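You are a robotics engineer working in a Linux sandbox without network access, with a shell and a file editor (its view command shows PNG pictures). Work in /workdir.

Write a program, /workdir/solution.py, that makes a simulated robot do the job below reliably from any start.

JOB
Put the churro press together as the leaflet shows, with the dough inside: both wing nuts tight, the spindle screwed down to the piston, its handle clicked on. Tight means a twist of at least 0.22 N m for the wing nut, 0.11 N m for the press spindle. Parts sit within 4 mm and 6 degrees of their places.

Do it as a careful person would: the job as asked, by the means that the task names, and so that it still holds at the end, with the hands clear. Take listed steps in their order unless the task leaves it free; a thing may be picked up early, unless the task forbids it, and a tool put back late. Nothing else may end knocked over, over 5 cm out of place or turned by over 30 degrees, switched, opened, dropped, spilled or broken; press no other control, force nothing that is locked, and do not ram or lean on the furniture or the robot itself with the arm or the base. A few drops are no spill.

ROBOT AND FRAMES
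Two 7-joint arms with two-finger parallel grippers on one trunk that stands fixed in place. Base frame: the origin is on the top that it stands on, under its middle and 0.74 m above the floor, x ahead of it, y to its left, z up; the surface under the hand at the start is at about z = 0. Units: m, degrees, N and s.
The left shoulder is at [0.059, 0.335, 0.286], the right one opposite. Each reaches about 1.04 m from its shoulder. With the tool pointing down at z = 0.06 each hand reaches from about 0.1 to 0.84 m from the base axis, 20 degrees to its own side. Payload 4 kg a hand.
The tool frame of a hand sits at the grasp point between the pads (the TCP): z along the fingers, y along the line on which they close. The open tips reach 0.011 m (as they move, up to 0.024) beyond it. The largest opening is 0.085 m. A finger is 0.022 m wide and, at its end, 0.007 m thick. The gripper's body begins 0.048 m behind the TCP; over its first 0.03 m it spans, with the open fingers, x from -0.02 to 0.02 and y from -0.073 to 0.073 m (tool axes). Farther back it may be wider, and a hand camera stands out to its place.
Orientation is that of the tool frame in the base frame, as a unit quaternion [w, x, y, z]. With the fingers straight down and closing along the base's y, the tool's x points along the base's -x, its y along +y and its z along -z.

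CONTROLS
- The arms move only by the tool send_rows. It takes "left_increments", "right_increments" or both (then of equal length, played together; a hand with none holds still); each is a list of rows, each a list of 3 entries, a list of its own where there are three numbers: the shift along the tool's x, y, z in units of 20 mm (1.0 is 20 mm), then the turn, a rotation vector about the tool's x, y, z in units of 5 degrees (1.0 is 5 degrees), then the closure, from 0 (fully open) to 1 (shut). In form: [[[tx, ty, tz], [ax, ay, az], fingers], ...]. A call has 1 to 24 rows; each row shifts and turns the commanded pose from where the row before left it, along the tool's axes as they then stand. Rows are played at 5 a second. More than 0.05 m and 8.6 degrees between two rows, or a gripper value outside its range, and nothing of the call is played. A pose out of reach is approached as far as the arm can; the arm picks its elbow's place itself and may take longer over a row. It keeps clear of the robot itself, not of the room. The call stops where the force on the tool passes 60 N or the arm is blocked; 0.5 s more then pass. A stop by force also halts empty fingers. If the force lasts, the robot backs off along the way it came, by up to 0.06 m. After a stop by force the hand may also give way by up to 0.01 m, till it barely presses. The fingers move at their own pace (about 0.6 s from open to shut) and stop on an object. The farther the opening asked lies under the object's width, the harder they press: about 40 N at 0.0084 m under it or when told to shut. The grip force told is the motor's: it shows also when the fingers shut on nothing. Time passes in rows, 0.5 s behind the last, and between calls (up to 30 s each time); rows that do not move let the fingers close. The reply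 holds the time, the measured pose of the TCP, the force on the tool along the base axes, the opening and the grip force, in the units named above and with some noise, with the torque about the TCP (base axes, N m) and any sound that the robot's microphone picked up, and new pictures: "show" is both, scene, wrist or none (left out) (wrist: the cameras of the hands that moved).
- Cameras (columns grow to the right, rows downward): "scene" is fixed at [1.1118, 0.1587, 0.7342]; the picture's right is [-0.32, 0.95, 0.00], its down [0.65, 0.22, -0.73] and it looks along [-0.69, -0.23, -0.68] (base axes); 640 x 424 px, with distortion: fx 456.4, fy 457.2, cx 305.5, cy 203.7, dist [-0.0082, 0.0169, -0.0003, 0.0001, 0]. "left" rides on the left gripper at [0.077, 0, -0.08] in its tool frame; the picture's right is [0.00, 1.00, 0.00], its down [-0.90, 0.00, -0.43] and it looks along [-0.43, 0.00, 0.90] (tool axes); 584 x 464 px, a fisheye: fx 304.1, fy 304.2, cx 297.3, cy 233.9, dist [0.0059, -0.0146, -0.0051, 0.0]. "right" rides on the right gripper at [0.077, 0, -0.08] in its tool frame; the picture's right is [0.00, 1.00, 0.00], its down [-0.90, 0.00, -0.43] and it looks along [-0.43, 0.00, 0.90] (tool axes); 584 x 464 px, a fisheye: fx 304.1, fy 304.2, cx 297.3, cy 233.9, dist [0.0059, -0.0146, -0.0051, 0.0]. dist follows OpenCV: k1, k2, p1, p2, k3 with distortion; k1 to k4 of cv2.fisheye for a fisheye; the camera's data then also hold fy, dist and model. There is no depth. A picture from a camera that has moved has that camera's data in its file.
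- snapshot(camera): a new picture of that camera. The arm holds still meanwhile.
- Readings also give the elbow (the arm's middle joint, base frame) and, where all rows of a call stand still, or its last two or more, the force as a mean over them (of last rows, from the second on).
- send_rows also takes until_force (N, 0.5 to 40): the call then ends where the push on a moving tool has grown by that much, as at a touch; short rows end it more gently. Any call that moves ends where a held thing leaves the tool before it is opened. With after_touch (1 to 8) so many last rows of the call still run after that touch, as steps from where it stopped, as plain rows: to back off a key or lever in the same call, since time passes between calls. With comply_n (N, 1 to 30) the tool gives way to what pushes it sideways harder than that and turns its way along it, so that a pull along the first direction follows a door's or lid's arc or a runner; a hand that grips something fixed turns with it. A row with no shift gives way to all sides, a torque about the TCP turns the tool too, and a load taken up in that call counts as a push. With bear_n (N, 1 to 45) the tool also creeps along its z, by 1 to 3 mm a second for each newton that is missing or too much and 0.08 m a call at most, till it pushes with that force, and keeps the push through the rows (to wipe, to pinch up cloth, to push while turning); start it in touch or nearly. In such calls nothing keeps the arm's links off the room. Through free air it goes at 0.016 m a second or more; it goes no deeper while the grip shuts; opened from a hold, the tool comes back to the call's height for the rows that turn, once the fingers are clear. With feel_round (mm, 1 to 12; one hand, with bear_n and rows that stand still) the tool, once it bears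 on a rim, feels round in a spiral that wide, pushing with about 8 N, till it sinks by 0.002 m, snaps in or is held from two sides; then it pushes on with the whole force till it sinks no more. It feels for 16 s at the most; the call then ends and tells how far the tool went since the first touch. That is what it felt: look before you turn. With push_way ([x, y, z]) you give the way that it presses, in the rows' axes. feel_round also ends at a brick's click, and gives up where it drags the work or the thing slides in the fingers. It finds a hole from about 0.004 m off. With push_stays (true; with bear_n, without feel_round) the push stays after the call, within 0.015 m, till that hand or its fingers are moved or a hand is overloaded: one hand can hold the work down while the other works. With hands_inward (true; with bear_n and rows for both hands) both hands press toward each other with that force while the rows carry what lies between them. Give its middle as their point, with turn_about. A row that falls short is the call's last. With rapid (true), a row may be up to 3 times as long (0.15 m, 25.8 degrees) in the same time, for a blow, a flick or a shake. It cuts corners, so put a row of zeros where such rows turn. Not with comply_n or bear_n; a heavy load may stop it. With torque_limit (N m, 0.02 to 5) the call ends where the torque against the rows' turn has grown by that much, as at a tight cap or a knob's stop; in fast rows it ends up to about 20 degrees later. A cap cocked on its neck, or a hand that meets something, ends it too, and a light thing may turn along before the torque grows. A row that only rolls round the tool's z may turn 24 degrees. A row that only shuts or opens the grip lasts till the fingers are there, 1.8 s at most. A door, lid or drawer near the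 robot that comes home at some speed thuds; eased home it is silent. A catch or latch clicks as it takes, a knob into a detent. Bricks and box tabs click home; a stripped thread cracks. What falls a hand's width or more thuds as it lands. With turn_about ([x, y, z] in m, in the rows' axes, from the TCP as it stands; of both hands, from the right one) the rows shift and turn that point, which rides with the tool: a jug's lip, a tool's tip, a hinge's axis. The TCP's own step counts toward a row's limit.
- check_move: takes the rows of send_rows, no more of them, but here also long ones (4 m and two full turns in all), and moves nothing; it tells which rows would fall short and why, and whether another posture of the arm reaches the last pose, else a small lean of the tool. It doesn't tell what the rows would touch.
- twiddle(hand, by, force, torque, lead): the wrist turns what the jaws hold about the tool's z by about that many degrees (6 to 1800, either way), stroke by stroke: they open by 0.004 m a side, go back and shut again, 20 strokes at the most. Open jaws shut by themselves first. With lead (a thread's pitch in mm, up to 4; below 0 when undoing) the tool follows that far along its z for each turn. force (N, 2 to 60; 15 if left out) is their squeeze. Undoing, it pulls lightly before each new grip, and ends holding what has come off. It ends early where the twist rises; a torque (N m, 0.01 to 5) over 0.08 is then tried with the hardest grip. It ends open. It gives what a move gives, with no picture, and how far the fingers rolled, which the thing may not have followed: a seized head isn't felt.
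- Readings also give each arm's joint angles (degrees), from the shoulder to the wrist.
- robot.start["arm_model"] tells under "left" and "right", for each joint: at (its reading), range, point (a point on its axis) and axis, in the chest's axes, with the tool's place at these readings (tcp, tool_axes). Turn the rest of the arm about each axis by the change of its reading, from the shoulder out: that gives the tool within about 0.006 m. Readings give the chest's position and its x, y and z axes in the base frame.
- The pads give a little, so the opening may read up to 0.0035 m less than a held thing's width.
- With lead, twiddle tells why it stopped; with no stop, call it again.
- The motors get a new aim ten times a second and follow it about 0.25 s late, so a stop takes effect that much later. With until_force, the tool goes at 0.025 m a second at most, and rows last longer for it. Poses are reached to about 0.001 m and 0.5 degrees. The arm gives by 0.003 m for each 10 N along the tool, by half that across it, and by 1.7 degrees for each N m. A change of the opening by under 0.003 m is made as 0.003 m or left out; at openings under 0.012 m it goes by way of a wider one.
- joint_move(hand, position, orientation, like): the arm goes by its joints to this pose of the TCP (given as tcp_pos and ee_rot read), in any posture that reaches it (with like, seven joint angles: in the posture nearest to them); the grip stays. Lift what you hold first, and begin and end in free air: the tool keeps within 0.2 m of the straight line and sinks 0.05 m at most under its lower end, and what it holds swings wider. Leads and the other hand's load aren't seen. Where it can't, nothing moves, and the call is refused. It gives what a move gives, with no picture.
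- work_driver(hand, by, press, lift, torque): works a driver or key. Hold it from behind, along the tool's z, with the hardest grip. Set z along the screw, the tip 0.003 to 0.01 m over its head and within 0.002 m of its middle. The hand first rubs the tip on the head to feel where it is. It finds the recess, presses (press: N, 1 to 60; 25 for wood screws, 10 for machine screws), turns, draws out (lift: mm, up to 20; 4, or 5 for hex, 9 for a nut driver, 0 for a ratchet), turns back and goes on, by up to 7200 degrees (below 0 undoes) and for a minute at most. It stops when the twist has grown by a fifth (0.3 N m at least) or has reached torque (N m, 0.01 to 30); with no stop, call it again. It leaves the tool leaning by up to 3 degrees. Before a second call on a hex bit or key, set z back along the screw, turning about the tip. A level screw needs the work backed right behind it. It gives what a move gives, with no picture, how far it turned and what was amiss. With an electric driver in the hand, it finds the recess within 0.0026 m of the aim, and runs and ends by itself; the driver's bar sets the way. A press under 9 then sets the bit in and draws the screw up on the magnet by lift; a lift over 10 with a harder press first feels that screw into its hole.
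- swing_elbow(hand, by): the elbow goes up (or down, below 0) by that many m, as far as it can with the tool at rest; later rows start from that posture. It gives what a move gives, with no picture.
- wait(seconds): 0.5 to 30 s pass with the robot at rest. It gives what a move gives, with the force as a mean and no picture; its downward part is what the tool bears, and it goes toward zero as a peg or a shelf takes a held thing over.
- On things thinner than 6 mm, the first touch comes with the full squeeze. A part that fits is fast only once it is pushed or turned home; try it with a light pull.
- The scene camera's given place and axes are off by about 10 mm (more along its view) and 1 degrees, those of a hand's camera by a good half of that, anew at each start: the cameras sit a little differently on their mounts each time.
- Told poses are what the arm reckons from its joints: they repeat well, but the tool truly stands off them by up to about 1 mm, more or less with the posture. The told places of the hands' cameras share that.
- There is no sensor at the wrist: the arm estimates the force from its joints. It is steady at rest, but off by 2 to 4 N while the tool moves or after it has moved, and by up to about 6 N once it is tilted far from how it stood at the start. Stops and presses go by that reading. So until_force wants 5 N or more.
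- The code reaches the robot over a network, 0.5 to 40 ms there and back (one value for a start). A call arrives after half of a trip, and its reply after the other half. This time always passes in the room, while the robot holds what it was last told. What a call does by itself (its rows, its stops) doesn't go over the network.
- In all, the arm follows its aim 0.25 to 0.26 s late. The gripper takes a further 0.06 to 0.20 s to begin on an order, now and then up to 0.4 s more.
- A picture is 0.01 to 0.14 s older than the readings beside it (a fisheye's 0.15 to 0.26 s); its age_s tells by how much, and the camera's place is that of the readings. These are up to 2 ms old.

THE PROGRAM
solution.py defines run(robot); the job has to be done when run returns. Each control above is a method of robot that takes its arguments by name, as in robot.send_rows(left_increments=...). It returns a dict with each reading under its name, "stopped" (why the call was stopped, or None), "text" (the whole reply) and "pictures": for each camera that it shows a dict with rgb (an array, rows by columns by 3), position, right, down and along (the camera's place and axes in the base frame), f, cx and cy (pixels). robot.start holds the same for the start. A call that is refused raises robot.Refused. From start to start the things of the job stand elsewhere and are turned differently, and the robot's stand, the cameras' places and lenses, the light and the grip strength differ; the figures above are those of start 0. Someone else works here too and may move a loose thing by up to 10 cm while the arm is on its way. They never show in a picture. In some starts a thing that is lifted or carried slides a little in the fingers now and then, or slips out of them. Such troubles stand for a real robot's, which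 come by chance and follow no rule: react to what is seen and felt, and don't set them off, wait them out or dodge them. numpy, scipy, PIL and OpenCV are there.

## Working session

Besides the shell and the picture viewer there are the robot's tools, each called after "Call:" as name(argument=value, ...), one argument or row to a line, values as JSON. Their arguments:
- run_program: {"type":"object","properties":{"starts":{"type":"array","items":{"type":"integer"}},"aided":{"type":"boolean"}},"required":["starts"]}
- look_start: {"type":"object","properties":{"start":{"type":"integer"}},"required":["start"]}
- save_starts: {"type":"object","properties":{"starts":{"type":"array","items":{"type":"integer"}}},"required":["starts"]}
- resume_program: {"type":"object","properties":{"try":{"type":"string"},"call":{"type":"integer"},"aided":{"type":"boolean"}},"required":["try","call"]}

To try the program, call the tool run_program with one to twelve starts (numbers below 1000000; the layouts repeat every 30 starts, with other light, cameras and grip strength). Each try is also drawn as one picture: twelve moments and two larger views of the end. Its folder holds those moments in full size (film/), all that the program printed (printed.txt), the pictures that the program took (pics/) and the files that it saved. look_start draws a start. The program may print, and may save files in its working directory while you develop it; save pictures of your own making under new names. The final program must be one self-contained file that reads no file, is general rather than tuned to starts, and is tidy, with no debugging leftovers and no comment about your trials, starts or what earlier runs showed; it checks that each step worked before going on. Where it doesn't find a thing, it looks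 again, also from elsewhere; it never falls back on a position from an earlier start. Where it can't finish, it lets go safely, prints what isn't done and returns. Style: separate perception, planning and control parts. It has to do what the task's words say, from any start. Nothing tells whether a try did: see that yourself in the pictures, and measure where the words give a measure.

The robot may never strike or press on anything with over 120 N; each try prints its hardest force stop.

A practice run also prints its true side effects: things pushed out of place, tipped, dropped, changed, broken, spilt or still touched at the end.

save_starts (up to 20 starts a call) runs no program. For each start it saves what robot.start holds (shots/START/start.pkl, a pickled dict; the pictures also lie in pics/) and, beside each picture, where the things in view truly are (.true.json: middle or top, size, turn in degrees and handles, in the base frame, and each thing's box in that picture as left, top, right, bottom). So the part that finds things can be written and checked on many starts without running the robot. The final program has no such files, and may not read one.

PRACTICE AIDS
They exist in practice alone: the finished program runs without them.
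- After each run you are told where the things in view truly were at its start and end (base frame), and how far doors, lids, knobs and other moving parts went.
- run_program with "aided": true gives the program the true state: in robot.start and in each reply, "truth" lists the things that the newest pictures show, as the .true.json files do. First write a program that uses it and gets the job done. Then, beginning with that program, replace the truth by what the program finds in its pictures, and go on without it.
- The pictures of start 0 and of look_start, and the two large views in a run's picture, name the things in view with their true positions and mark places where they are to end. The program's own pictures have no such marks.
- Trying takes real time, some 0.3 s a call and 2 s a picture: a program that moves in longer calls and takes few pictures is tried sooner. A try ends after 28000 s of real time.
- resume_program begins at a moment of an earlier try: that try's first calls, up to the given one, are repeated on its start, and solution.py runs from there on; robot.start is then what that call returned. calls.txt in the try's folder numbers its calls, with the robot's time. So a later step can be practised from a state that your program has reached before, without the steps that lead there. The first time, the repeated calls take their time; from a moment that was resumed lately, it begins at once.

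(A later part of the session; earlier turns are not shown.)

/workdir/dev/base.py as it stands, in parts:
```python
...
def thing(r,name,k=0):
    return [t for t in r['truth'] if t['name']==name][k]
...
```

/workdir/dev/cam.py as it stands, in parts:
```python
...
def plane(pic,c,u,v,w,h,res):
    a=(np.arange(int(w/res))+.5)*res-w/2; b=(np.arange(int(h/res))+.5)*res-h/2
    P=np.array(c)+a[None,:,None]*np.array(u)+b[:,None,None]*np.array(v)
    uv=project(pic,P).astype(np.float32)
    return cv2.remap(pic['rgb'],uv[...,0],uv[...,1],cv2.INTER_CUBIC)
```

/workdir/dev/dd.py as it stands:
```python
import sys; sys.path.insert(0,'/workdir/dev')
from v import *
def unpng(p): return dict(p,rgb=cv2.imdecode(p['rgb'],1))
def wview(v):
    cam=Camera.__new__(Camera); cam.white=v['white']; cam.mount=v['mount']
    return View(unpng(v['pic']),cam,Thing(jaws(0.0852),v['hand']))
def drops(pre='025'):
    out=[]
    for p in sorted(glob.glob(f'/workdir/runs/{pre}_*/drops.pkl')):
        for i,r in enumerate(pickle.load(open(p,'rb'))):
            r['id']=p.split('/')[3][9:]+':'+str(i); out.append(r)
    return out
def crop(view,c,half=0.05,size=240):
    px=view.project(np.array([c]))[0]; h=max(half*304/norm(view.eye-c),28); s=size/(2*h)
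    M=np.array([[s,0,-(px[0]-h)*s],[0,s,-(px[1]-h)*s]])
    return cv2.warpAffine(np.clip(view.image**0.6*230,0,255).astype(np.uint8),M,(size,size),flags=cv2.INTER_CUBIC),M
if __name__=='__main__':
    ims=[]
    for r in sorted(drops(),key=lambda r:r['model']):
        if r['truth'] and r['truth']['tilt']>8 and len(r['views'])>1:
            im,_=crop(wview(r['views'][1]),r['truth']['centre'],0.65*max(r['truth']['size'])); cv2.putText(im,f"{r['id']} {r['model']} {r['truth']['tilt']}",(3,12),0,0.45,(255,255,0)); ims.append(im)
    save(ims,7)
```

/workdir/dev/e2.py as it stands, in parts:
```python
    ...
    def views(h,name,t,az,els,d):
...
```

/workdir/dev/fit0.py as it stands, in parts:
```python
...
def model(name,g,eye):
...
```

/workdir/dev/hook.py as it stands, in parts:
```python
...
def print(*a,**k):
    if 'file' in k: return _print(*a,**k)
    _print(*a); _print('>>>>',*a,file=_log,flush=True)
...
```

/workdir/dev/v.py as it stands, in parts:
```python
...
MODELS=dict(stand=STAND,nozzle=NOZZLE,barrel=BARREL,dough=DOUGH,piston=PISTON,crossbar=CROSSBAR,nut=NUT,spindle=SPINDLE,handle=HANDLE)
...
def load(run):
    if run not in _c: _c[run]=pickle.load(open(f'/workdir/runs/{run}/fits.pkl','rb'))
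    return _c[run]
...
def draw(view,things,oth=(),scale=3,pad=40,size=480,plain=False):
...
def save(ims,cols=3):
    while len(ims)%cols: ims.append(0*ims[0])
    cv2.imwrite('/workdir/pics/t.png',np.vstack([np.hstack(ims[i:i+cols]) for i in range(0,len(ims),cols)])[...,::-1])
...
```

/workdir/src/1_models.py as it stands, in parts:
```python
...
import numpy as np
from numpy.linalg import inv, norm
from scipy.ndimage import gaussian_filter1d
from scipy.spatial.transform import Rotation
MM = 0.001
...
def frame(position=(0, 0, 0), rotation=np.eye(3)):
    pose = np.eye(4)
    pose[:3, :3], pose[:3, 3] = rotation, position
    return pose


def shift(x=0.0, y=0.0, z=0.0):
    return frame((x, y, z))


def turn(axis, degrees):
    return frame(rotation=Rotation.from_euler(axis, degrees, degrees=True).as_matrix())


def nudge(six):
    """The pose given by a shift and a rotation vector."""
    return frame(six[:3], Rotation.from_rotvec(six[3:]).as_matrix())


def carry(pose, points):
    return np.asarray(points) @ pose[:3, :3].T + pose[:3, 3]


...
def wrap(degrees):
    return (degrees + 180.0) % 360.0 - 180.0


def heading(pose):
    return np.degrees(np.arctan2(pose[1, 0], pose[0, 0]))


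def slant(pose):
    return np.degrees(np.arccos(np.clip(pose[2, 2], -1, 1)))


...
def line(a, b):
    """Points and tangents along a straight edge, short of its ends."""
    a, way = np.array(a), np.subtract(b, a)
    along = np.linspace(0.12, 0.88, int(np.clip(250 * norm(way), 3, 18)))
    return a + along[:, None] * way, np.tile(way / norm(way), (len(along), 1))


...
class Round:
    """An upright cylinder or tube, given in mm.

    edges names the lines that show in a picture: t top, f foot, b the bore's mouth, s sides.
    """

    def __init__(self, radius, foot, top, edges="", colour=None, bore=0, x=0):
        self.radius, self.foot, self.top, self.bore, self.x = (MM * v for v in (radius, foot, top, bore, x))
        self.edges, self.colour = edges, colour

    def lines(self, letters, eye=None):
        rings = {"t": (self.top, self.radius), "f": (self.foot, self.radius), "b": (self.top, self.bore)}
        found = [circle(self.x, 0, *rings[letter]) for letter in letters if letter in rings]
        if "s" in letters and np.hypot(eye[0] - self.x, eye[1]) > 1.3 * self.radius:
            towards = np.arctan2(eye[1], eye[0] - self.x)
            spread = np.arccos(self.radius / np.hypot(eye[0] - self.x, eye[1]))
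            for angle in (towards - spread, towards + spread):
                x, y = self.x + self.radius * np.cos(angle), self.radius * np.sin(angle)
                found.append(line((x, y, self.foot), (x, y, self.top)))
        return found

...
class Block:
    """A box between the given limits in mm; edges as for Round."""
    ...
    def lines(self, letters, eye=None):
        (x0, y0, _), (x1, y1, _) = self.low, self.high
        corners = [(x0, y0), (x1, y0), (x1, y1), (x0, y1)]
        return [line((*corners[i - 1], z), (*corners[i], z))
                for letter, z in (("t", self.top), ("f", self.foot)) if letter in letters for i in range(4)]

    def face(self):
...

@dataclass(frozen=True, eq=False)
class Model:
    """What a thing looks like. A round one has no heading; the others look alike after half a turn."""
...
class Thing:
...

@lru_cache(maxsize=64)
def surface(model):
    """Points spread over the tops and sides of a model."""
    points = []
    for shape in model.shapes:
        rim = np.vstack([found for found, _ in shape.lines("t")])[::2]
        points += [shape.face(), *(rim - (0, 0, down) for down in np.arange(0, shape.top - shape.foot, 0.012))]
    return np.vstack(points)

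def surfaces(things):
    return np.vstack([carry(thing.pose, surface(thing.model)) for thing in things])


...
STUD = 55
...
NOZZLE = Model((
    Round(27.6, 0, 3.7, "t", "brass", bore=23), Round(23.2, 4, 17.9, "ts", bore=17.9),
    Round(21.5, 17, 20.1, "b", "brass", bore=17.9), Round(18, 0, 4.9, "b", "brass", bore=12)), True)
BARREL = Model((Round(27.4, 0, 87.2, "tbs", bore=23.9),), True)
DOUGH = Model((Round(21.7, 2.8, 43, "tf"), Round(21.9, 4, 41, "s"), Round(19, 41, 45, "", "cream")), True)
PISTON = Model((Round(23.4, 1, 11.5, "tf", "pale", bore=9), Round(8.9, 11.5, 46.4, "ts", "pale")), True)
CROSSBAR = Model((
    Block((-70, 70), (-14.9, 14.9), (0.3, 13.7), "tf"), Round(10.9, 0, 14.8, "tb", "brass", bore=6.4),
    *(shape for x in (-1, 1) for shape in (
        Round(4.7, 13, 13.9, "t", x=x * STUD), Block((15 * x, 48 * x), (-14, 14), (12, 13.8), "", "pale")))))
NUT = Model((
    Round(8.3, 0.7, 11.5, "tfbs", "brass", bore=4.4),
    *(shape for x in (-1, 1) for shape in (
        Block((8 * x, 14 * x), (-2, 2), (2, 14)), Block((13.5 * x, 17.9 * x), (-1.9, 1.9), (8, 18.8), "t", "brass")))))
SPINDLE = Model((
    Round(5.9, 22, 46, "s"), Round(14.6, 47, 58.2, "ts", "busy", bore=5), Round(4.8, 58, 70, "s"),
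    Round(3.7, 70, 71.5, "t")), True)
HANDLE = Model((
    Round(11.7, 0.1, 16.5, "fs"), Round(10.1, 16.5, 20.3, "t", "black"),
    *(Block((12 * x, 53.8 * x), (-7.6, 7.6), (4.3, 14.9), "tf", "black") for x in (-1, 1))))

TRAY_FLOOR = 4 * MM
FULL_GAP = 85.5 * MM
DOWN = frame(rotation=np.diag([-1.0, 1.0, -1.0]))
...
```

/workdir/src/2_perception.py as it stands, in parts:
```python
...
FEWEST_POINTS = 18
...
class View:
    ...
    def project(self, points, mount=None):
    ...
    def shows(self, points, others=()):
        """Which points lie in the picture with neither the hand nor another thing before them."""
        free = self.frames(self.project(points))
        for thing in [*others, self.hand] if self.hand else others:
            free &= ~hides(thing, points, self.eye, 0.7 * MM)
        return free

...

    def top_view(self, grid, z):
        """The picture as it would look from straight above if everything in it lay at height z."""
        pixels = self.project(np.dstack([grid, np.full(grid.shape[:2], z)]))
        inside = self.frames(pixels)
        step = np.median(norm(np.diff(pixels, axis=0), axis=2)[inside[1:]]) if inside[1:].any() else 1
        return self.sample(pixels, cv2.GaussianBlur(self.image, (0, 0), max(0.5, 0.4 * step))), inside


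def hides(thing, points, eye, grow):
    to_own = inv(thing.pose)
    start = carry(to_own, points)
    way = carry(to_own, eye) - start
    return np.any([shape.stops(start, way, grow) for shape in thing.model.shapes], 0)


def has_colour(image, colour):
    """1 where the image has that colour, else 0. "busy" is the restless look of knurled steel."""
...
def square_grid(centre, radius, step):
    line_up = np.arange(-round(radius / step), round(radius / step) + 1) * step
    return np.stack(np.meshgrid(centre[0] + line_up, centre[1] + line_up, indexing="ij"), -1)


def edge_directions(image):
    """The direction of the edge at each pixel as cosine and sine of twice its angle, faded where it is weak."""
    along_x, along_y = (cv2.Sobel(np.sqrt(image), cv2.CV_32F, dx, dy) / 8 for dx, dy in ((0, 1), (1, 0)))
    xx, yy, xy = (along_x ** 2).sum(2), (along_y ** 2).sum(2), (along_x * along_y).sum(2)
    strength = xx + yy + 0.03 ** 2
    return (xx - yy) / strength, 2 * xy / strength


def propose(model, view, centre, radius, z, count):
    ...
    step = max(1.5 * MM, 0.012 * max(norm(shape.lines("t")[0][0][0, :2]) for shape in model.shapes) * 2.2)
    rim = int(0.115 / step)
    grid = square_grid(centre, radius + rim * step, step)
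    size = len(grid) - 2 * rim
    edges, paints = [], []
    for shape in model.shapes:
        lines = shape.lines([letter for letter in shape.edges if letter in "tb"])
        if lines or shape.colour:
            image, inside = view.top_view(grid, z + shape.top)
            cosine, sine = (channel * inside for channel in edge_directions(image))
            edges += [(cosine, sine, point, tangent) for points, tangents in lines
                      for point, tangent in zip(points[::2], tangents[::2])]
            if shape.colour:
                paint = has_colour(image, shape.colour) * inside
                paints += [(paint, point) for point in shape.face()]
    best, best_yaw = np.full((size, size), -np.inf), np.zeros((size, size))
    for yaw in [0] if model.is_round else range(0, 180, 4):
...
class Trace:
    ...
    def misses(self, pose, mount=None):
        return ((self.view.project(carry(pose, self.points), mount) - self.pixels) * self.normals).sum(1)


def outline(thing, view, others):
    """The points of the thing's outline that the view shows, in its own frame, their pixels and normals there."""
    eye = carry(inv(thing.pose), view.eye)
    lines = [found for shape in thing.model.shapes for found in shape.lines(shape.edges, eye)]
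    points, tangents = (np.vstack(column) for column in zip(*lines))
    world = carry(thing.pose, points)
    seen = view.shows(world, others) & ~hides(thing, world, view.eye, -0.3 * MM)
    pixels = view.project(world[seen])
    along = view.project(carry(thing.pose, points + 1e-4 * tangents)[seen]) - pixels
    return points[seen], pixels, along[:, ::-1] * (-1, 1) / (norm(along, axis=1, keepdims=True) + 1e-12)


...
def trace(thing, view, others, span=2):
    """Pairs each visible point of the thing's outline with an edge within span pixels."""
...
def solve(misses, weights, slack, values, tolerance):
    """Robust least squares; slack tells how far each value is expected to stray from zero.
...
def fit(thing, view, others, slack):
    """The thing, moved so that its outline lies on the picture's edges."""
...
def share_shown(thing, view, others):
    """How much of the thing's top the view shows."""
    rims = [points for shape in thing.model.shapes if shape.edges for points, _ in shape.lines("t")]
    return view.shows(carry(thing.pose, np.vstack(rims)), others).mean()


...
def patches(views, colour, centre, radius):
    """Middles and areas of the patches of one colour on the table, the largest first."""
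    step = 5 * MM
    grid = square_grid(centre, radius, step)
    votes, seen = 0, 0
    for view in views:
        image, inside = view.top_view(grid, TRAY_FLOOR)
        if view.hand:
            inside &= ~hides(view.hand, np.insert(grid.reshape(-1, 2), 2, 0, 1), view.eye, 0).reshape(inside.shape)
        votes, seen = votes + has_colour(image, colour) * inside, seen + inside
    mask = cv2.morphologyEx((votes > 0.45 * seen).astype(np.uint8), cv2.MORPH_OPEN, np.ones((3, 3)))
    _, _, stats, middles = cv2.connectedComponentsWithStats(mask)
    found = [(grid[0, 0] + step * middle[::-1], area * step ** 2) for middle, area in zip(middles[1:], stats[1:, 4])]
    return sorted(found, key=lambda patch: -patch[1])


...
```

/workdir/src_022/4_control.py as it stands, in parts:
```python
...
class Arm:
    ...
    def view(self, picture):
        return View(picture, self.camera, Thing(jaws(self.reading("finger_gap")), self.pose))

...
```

View /workdir/pics/t.png

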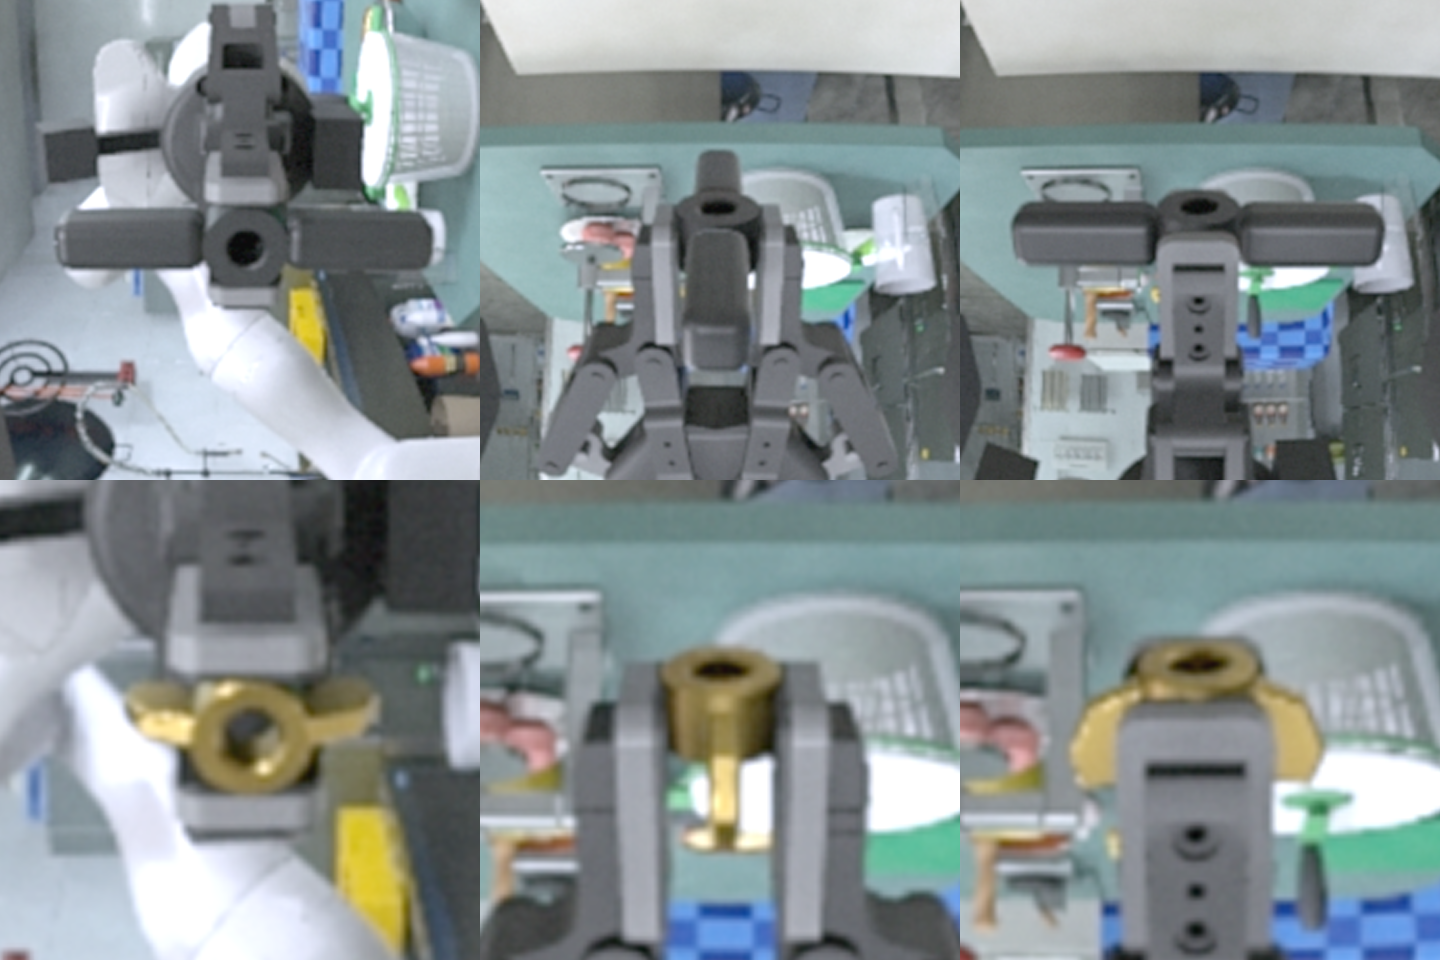

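```bash
cd /workdir && rm -rf src_028 && cp -r src src_028 && python - <<'EOF'
import re
p='/workdir/src/1_models.py'; s=open(p).read()
s=s.replace("from numpy.linalg import inv, norm\n","from numpy.lib.stride_tricks import sliding_window_view\nfrom numpy.linalg import inv, norm\n")
s=s.replace("edges names the lines that show in a picture: t top, f foot, b the bore's mouth, s sides.",
 "edges names the lines that show in a picture: t top, f foot, b and u the bore's upper and under mouth, s sides.")
s=s.replace('''        rings = {"t": (self.top, self.radius), "f": (self.foot, self.radius), "b": (self.top, self.bore)}
''','''        rings = {"t": (self.top, self.radius), "f": (self.foot, self.radius),
                 "b": (self.top, self.bore), "u": (self.foot, self.bore)}
''')
s=s.replace('''        return [line((*corners[i - 1], z), (*corners[i], z))
                for letter, z in (("t", self.top), ("f", self.foot)) if letter in letters for i in range(4)]
''','''        level = [line((*corners[i - 1], z), (*corners[i], z))
                 for letter, z in (("t", self.top), ("f", self.foot)) if letter in letters for i in range(4)]
        return level + [line((*corner, self.foot), (*corner, self.top)) for corner in corners if "s" in letters]
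''')
s=s.replace('''@dataclass(frozen=True, eq=False)
class Model:''','''class Laid:
    """A shape that is stretched, turned and shifted by a matrix."""

    def __init__(self, shape, matrix):
        self.shape, self.matrix, self.back = shape, matrix, inv(matrix)
        self.edges, self.colour = shape.edges, shape.colour

    def lines(self, letters, eye=(0, 0, 0)):
        return [(carry(self.matrix, points), tangents @ self.matrix[:3, :3].T)
                for points, tangents in self.shape.lines(letters, carry(self.back, eye))]

    def face(self):
        return carry(self.matrix, self.shape.face())

    def stops(self, start, way, grow):
        return self.shape.stops(carry(self.back, start), way @ self.back[:3, :3].T, grow)


@dataclass(frozen=True, eq=False)
class Model:''')
s=s.replace('''TRAY_FLOOR = 4 * MM
''','''# The parts with the edges that show from any side, for when they have fallen.
WING = shift(12.3 * MM, 0, 11 * MM) @ turn("y", -56) @ turn("x", 90) @ np.diag([1.3, 0.7, 1, 1])
ALL_ROUND = {
    NOZZLE: Model((Round(27.6, 0, 3.7, "tfs", "brass"), Round(23.1, 4, 19, "tbs", "brass", bore=17.9)), True),
    BARREL: Model((Round(27.4, 0.4, 87.6, "tfbus", bore=23.9),), True),
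    DOUGH: Model((Round(21.8, 0.8, 44.2, "tfs", "cream"),), True),
    PISTON: Model((Round(23.3, 0.3, 11.7, "tfs", "pale"), Round(8.9, 11.7, 47, "ts", "pale")), True),
    CROSSBAR: Model((
        Block((-70, 70), (-14.9, 14.9), (0.1, 13.9), "tfs", "pale"), Round(10.9, 0, 14.8, "tbu", "brass", bore=6.4),
        *(Round(4.7, 0.1, 13.9, "tf", x=x) for x in (-STUD, STUD)))),
    NUT: Model((
        Round(8.3, 0.2, 11.8, "tfbus", "brass", bore=4.2),
        *(Laid(Round(7.5, -1.9, 1.9, "tf", "brass"), turn("z", yaw) @ WING) for yaw in (0, 180)))),
    SPINDLE: Model((Round(5.7, 0.3, 45, "fs"), Round(14.6, 45, 58, "tfs"), Round(4.8, 58, 71.5, "ts")), True),
    HANDLE: Model((
        Round(11.7, 0.2, 19.5, "tfus", "black", bore=5),
        *(Block((12 * x, 54.3 * x), (-7.4, 7.4), (4.6, 15.2), "tfs", "black") for x in (-1, 1)))),
}

TRAY_FLOOR = 4 * MM
''')
s=s.replace('''def surfaces(things):''','''@lru_cache(maxsize=64)
def rims(model):
    """Points along all level edges of a model."""
    return np.vstack([points for shape in model.shapes for points, _ in shape.lines("tf")])


def surfaces(things):''')
open(p,'w').write(s)

p='/workdir/src/2_perception.py'; s=open(p).read()
s=s.replace('''    def top_view(self, grid, z):
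        """The picture as it would look from straight above if everything in it lay at height z."""
        pixels = self.project(np.dstack([grid, np.full(grid.shape[:2], z)]))
''','''    def top_view(self, grid, plane):
        """The picture as it would look from straight above this plane if everything in it lay on the plane."""
        pixels = self.project(carry(plane, np.dstack([grid, np.zeros(grid.shape[:2])])))
''')
s=s.replace("view.top_view(grid, z + shape.top)","view.top_view(grid, shift(z=z + shape.top))")
s=s.replace("view.top_view(grid, TRAY_FLOOR)","view.top_view(grid, shift(z=TRAY_FLOOR))")
s=s.replace('''def outline(thing, view, others):
    """The points of the thing's outline that the view shows, in its own frame, their pixels and normals there."""
    eye = carry(inv(thing.pose), view.eye)
    lines = [found for shape in thing.model.shapes for found in shape.lines(shape.edges, eye)]
    points, tangents = (np.vstack(column) for column in zip(*lines))
    world = carry(thing.pose, points)
    seen = view.shows(world, others) & ~hides(thing, world, view.eye, -0.3 * MM)
''','''def near_edges(model, eye):
    """Points and tangents along the edges that the model does not itself hide from an eye in its own frame."""
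    lines = [found for shape in model.shapes for found in shape.lines(shape.edges, eye)]
    points, tangents = (np.vstack(column) for column in zip(*lines))
    seen = ~hides(Thing(model, np.eye(4)), points, eye, -0.3 * MM)
    return points[seen], tangents[seen]


def outline(thing, view, others):
    """The points of the thing's outline that the view shows, in its own frame, their pixels and normals there."""
    points, tangents = near_edges(thing.model, carry(inv(thing.pose), view.eye))
    world = carry(thing.pose, points)
    seen = view.shows(world, others)
''')
s=s.replace('''    rims = [points for shape in thing.model.shapes if shape.edges for points, _ in shape.lines("t")]
    return view.shows(carry(thing.pose, np.vstack(rims)), others).mean()''','''    tops = [points for shape in thing.model.shapes if shape.edges for points, _ in shape.lines("t")]
    return view.shows(carry(thing.pose, np.vstack(tops)), others).mean()''')
open(p,'w').write(s)
EOF
cat > dev/tum.py <<'EOF'
SEARCH_RADIUS = 0.035


def aspects(model):
    """Turns about its middle that bring each side of the model to the top."""
    middle = (rims(model).min(0) + rims(model).max(0)) / 2
    for polar in range(0, 181, 12):
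        count = 1 if model.is_round else max(1, round(14 * np.sin(np.radians(polar))))
        yield from (turn("x", polar) @ turn("z", 180 * k / count) @ shift(*-middle) for k in range(count))


def towards(origin, goal):
    """A frame at the origin whose z points at the goal."""
    return frame(origin, Rotation.align_vectors([np.subtract(goal, origin)], [(0, 0, 1)])[0].as_matrix())


def propose_fallen(model, view, spot, count):
    """The likeliest poses in any attitude near a spot on whatever the thing lies on."""
    size = np.ptp(rims(model), axis=0)
    sight = towards(spot + (0, 0, size.min() / 2), view.eye)
    distance, step = norm(view.eye - sight[:3, 3]), max(1 * MM, size.max() / 70)
    rim = int(0.8 * norm(size) / step)
    image, inside = view.top_view(square_grid((0, 0), SEARCH_RADIUS + rim * step, step), sight)
    width = len(image) - 2 * rim
    colour = model.shapes[0].colour
    channels = [*edge_directions(image), has_colour(image, colour) if colour else 0 * inside]
    windows = sliding_window_view(np.array([cv2.GaussianBlur(np.float32(c * inside), (0, 0), 1) for c in channels]),
                                  (width, width), axis=(1, 2))
    found = []
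    for aspect in aspects(model):
        points, tangents = near_edges(model, carry(inv(aspect), (0, 0, distance)))
        body = 0.75 * carry(aspect, rims(model))[::max(1, len(rims(model)) // 20)]
        for yaw in np.linspace(0, 360, int(np.clip(700 * size.max(), 36, 90)), endpoint=False):
            pose = turn("z", yaw) @ aspect
            height = -(carry(pose, rims(model)) @ sight[2, :3]).min()
            if height > max(size.min() / 2 + 0.02, size[2] / 2 + 0.012):
                continue
            rise = (height - size.min() / 2) / sight[2, 2]

            def cells(own):
                return own[:, :2] * (distance / (distance - rise - own[:, 2:]) / step)

            at = cells(carry(pose, points))
            along = cells(carry(pose, points + 1e-4 * tangents)) - at
            angle = 2 * np.arctan2(along[:, 1], along[:, 0])
            i, j = np.clip(np.rint(at).astype(int) + rim, 0, 2 * rim).T
            score = -np.tensordot(np.float32([np.cos(angle), np.sin(angle)]), windows[:2, i, j]) / len(points)
            score = (score - BASE) * len(points) ** POWER
            if colour:
                i, j = np.clip(np.rint(cells(carry(turn("z", yaw), body))).astype(int) + rim, 0, 2 * rim).T
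                score *= 0.5 + windows[2, i, j].mean(0)
            cell = np.unravel_index(np.argmax(score), score.shape)
            offset = (np.array(cell) - width // 2) * step * (distance - rise) / distance
            found.append((score[cell], offset, rise, pose))
    poses = []
    for score, offset, rise, pose in sorted(found, key=lambda entry: -entry[0]):
        pose = sight @ towards((*offset, rise), (0, 0, distance)) @ pose
        if not any(alike(model, pose, other) for other in poses):
            poses.append(pose)
        if len(poses) == count:
            break
    return poses


def alike(model, a, b):
    """Whether two poses of a model are nearly the same."""
    between = inv(a) @ b
    return norm(between[:3, 3]) < 0.015 and slant(between) < 25 and (model.is_round or abs(wrap(2 * heading(between))) < 40)


def fit_to_all(thing, views, others):
    """The thing, moved in all six ways so that its outline lies on the edges of all these views."""
    slack = TUMBLED * [1, 1, 1, 1, 1, not thing.model.is_round]
    traces = [trace(fit(thing, view, others, TUMBLED), view, others) for view in views]
    values = np.zeros(6)
    for tolerance in (4, 1, 0.6, 0.6):
        values = solve(lambda v: np.concatenate([t.misses(thing.pose @ nudge(v)) for t in traces]),
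                       np.concatenate([t.weights for t in traces]), slack, values, tolerance)
        fitted = Thing(thing.model, thing.pose @ nudge(values))
        traces = [trace(fitted, view, others) for view in views]
    hits = np.concatenate([(np.abs(t.misses(fitted.pose)) < 1.1) * np.minimum(1, 3 * t.weights) for t in traces])
    fitted.worth = hits.mean() if len(hits) > 2 * FEWEST_POINTS else 0
    return fitted, len(hits)

BASE, POWER = 0.15, 0.5
TUMBLED = np.array([0.008, 0.008, 0.008, 0.15, 0.15, 0.15])
EOF
cat > dev/l1.py <<'EOF'
from dd import *
exec(open('/workdir/dev/tum.py').read())
from multiprocessing import Pool
D=[r for r in drops() if r['truth'] and len(r['views'])==3]
MID={k:(rims(ALL_ROUND[m]).min(0)+rims(ALL_ROUND[m]).max(0))/2 for k,m in MODELS.items() if m in ALL_ROUND}
def one(k):
    r=D[k]; t=r['truth']; m=ALL_ROUND[MODELS[r['model']]]; vs=[wview(v) for v in r['views']]; rng=np.random.default_rng(k)
    oth=[Thing(MODELS[n],p) for n,p in r['bench'] if n=='stand']
    floor=0.004 if t['foot_top_z'][0]<0.02 else t['foot_top_z'][0]
    spot=np.array([*(t['centre'][:2]+rng.uniform(-0.02,0.02,2)),floor]); t0=time.time()
    hyp=[(vi,i,p) for vi in (1,2) for i,p in enumerate(propose_fallen(m,vs[vi],spot,6))]; t1=time.time()
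    res=[(*fit_to_all(Thing(m,p),vs,oth),vi,i) for vi,i,p in hyp]; t2=time.time()
    res.sort(key=lambda x:-(x[0].worth-0.35)*x[1]); b=res[0][0]
    def e(b): return norm(carry(b.pose,MID[r['model']])-t['centre'])*1e3, slant(b.pose)
    alt=next((x for x in res if not alike(m,x[0].pose,b.pose)),res[-1])
    s=f"{k:2d} {r['id']:5s} {r['model']:8s} z{t['foot_top_z'][0]*1e3:3.0f} tilt {t['tilt']:3.0f} -> {e(b)[1]:3.0f} err {e(b)[0]:4.1f} q{b.worth:.2f} n{res[0][1]} from {res[0][2:]} | alt {e(alt[0])[1]:3.0f} err {e(alt[0])[0]:4.1f} q{alt[0].worth:.2f} n{alt[1]} | {t1-t0:.0f}+{t2-t1:.0f}s"
    return s,[(x[0].pose,x[0].worth,x[1]) for x in res]
if __name__=='__main__':
    cv2.setNumThreads(1)
    ks=[k for k in sorted(range(len(D)),key=lambda k:D[k]['model']) if len(sys.argv)<2 or D[k]['model'] in sys.argv[1:]]
    out={}
    with Pool(2) as p:
        for k,(s,res) in zip(ks,p.imap(one,ks)): print(s,flush=True); out[k]=res
    pickle.dump(out,open('/workdir/dev/l1.pkl','wb'))
EOF
cd dev && export OMP_NUM_THREADS=1 OPENBLAS_NUM_THREADS=1 && time timeout 570 python l1.py
```

```text
 1 1:1   barrel   z 67 tilt   0 -> 179 err  1.2 q0.81 n612 from (1, 1) | alt   1 err  1.2 q0.80 n611 | 1+2s
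10 20:1  barrel   z 67 tilt   0 -> 176 err  2.8 q0.68 n577 from (2, 1) | alt   4 err  2.3 q0.65 n578 | 1+2s
17 24:1  barrel   z -1 tilt  90 ->  97 err  8.9 q0.64 n591 from (1, 3) | alt  84 err  6.5 q0.52 n591 | 1+1s
33 28:1  barrel   z -6 tilt  90 -> 118 err 31.7 q0.44 n590 from (2, 5) | alt  68 err 21.3 q0.41 n432 | 1+1s
42 29:1  barrel   z 57 tilt  21 ->  21 err  1.0 q0.91 n578 from (2, 2) | alt 158 err  1.0 q0.90 n578 | 1+1s
51 3:1   barrel   z  2 tilt 167 -> 167 err  1.9 q0.84 n640 from (1, 0) | alt  13 err  1.9 q0.84 n641 | 1+2s
60 8:1   barrel   z  4 tilt   0 ->   0 err  0.8 q0.80 n641 from (1, 1) | alt 180 err  0.8 q0.80 n644 | 1+1s
 4 1:4   crossbar z  4 tilt   0 ->   7 err  1.8 q0.85 n515 from (1, 2) | alt 173 err  1.3 q0.81 n425 | 2+2s
13 20:4  crossbar z  4 tilt  13 ->  13 err  1.4 q0.94 n494 from (2, 1) | alt 167 err  1.5 q0.93 n404 | 2+2s
20 24:4  crossbar z  0 tilt 172 -> 171 err  2.1 q0.93 n423 from (2, 2) | alt   8 err  1.8 q0.76 n511 | 2+1s
27 26:4  crossbar z  9 tilt  87 ->  99 err  2.7 q0.88 n480 from (1, 0) | alt  81 err  3.6 q0.83 n492 | 2+1s
36 28:4  crossbar z  4 tilt   0 ->   1 err  2.3 q0.99 n505 from (1, 1) | alt 179 err  2.5 q0.99 n415 | 2+2s
45 29:4  crossbar z  4 tilt   6 ->  10 err  0.8 q0.92 n513 from (1, 0) | alt 169 err  0.6 q0.89 n423 | 2+1s
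54 3:4   crossbar z  0 tilt  90 ->  89 err  3.7 q0.78 n493 from (2, 1) | alt  80 err 10.6 q0.75 n491 | 2+1s
 2 1:2   dough    z -5 tilt  90 ->  90 err  1.2 q0.82 n311 from (1, 0) | alt  90 err  1.1 q0.82 n311 | 1+1s
11 20:2  dough    z  0 tilt  90 ->  90 err  1.0 q0.78 n314 from (2, 1) | alt  90 err  1.0 q0.78 n313 | 1+1s
18 24:2  dough    z  4 tilt   0 ->   0 err  1.7 q0.96 n329 from (1, 0) | alt 180 err  1.7 q0.95 n328 | 1+1s
25 26:2  dough    z -3 tilt  90 ->  88 err  1.5 q0.89 n313 from (1, 0) | alt  92 err  1.4 q0.87 n312 | 1+1s
34 28:2  dough    z  4 tilt   0 -> 179 err  3.0 q0.96 n326 from (1, 0) | alt   1 err  3.0 q0.96 n326 | 1+1s
43 29:2  dough    z  0 tilt 180 -> 179 err  3.0 q0.96 n328 from (2, 1) | alt   1 err  3.1 q0.96 n327 | 1+1s
52 3:2   dough    z -7 tilt  90 ->  89 err  2.6 q0.88 n340 from (2, 0) | alt  91 err  2.6 q0.88 n339 | 1+1s
61 8:2   dough    z  4 tilt   0 ->   5 err  2.8 q0.72 n323 from (1, 0) | alt 175 err  2.8 q0.71 n326 | 1+1s
 8 1:8   handle   z  4 tilt   0 ->   2 err  1.7 q0.73 n455 from (1, 1) | alt  90 err  3.3 q0.71 n462 | 4+1s
31 26:8  handle   z205 tilt   5 ->   6 err  1.6 q0.70 n405 from (1, 0) | alt 174 err  1.6 q0.61 n466 | 3+2s
40 28:8  handle   z  4 tilt   0 ->   7 err  1.3 q0.74 n454 from (1, 5) | alt  98 err  2.5 q0.70 n500 | 3+1s
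49 29:8  handle   z  4 tilt   5 ->   8 err  2.5 q0.79 n461 from (1, 2) | alt 174 err  2.1 q0.73 n499 | 3+1s
58 3:8   handle   z -1 tilt  16 -> 102 err  9.0 q0.70 n516 from (1, 4) | alt 167 err  2.2 q0.67 n497 | 3+1s
66 8:7   handle   z  4 tilt   0 ->   3 err  1.5 q0.73 n452 from (2, 1) | alt  94 err  3.0 q0.67 n508 | 3+2s
 0 1:0   nozzle   z 63 tilt   0 ->   3 err  1.0 q0.81 n510 from (2, 0) | alt 148 err  4.3 q0.67 n314 | 1+1s
 9 20:0  nozzle   z 63 tilt   0 ->   3 err  1.2 q0.77 n531 from (1, 1) | alt  30 err  1.4 q0.52 n549 | 1+1s
16 24:0  nozzle   z  4 tilt   0 ->   0 err  1.2 q0.94 n633 from (1, 0) | alt 175 err 14.9 q1.00 n305 | 1+1s
24 26:0  nozzle   z 63 tilt   0 ->   8 err  1.8 q0.76 n570 from (1, 5) | alt  31 err  7.9 q0.60 n573 | 1+1s
32 28:0  nozzle   z -7 tilt 150 -> 150 err  1.7 q0.95 n350 from (2, 1) | alt 169 err  5.9 q0.82 n322 | 1+1s
41 29:0  nozzle   z  4 tilt   0 ->   4 err  1.8 q0.94 n640 from (1, 4) | alt  23 err  5.9 q0.68 n632 | 1+1s
50 3:0   nozzle   z 63 tilt   0 ->   8 err  2.1 q0.73 n515 from (1, 0) | alt  23 err  8.6 q0.62 n604 | 1+1s
59 8:0   nozzle   z 63 tilt   0 ->   3 err  3.0 q0.67 n524 from (1, 0) | alt  24 err  1.6 q0.58 n536 | 1+1s
 5 1:5   nut      z -1 tilt 128 -> 133 err  1.2 q0.76 n310 from (1, 1) | alt  82 err  2.0 q0.66 n327 | 5+1s
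 6 1:6   nut      z199 tilt   0 ->   1 err  1.4 q0.73 n314 from (1, 0) | alt 152 err  5.6 q0.44 n303 | 5+1s
14 20:5  nut      z -1 tilt 128 -> 132 err  2.1 q0.78 n306 from (1, 0) | alt  84 err  9.6 q0.61 n339 | 5+1s
21 24:5  nut      z199 tilt   0 ->   2 err  0.6 q0.73 n314 from (2, 0) | alt 146 err  1.0 q0.49 n316 | 5+1s
22 24:6  nut      z -6 tilt  90 ->  90 err  1.3 q0.82 n313 from (1, 2) | alt  89 err  2.1 q0.68 n315 | 5+1s
28 26:5  nut      z  0 tilt   0 ->   8 err  1.1 q0.88 n333 from (1, 0) | alt 166 err  1.3 q0.75 n338 | 5+1s
29 26:6  nut      z199 tilt   0 ->   1 err  1.2 q0.74 n309 from (1, 0) | alt 120 err  8.0 q0.49 n306 | 5+1s
37 28:5  nut      z  4 tilt   0 ->   8 err  2.7 q0.90 n357 from (2, 2) | alt 167 err  2.0 q0.79 n349 | 5+1s
38 28:6  nut      z  9 tilt  90 ->  92 err  4.1 q0.83 n141 from (2, 3) | alt  89 err  4.0 q0.63 n129 | 5+1s
46 29:5  nut      z  4 tilt   0 ->   1 err  1.5 q0.84 n350 from (1, 0) | alt 169 err  1.6 q0.79 n343 | 5+1s
47 29:6  nut      z -1 tilt 128 -> 131 err  1.5 q0.77 n303 from (2, 4) | alt 101 err  8.8 q0.62 n358 | 5+1s
55 3:5   nut      z  4 tilt   0 ->   4 err  1.8 q0.73 n346 from (1, 0) | alt 152 err  9.9 q0.62 n314 | 5+1s
56 3:6   nut      z -2 tilt  90 ->  18 err 50.4 q0.82 n364 from (1, 1) | alt  89 err  1.7 q0.83 n337 | 4+1s
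63 8:4   nut      z 15 tilt   0 ->   5 err  1.8 q0.79 n348 from (1, 4) | alt 172 err  8.0 q0.80 n304 | 5+1s
64 8:5   nut      z  4 tilt   0 ->   1 err  0.9 q0.80 n345 from (2, 0) | alt 166 err  8.1 q0.66 n331 | 5+1s
 3 1:3   piston   z  4 tilt   0 ->   2 err  1.4 q0.90 n415 from (1, 0) | alt 174 err 34.3 q0.98 n292 | 1+1s
12 20:3  piston   z-13 tilt 112 -> 111 err  1.4 q0.82 n367 from (2, 0) | alt 137 err 12.9 q0.49 n368 | 1+1s
19 24:3  piston   z -3 tilt  29 ->  28 err  1.9 q0.89 n406 from (2, 0) | alt 160 err 32.8 q0.87 n306 | 1+1s
26 26:3  piston   z  4 tilt   0 ->   1 err  1.2 q0.84 n406 from (2, 0) | alt  29 err  7.1 q0.55 n405 | 1+1s
35 28:3  piston   z-22 tilt 112 -> 113 err  1.6 q0.77 n385 from (1, 0) | alt  68 err 35.3 q0.56 n404 | 1+1s
44 29:3  piston   z 56 tilt  22 -> 166 err 27.4 q0.54 n295 from (1, 0) | alt 169 err 16.9 q0.53 n294 | 1+1s
53 3:3   piston   z  4 tilt   0 ->   1 err  1.4 q0.86 n413 from (1, 0) | alt 175 err 36.0 q0.94 n290 | 1+1s
62 8:3   piston   z  4 tilt   0 ->   1 err  0.5 q0.82 n407 from (1, 0) | alt  31 err  8.9 q0.51 n409 | 1+1s
 7 1:7   spindle  z 73 tilt  26 ->  26 err  7.6 q0.55 n321 from (2, 0) | alt  16 err 17.6 q0.53 n294 | 1+1s
15 20:6  spindle  z  4 tilt   0 ->   1 err  1.9 q0.72 n306 from (2, 5) | alt  33 err 13.5 q0.59 n321 | 1+1s
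23 24:7  spindle  z 12 tilt   9 ->  25 err  7.6 q0.80 n263 from (2, 2) | alt   8 err  4.1 q0.70 n277 | 1+1s
30 26:7  spindle  z-10 tilt  78 -> 162 err 17.9 q0.58 n317 from (2, 0) | alt 172 err 30.8 q0.57 n311 | 1+1s
39 28:7  spindle  z  9 tilt  22 ->  16 err  9.0 q0.68 n254 from (1, 3) | alt 153 err 11.0 q0.75 n195 | 1+1s
48 29:7  spindle  z 70 tilt  24 ->  19 err  3.0 q0.61 n297 from (1, 4) | alt  31 err 16.1 q0.61 n284 | 1+1s
57 3:7   spindle  z -3 tilt 105 ->  71 err 17.3 q0.52 n365 from (1, 0) | alt 162 err 44.7 q0.53 n294 | 1+1s
65 8:6   spindle  z -5 tilt  99 ->  90 err 44.0 q0.69 n211 from (1, 0) | alt  84 err 22.3 q0.55 n363 | 1+1s
real	1m49.381s
user	3m34.848s
sys	0m0.542s
```

```bash
cd /workdir/dev && cat > l2.py <<'EOF'
from l1 import *
out=pickle.load(open('l1.pkl','rb')); ims=[]
for a in sys.argv[1:]:
    k,i=(list(map(int,a.split(':')))+[0])[:2]; r=D[k]; m=ALL_ROUND[MODELS[r['model']]]
    for vi in (1,2):
        v=wview(r['views'][vi]); im=draw(v,[Thing(m,out[k][i][0])],size=400,pad=30); cv2.putText(im,f"{a} {r['model']} {out[k][i][1]:.2f}",(4,14),0,0.5,(255,255,0)); ims.append(im)
save(ims,4)
EOF
python l2.py 17 33 30 57 65 58
```

```text
(no output)
```

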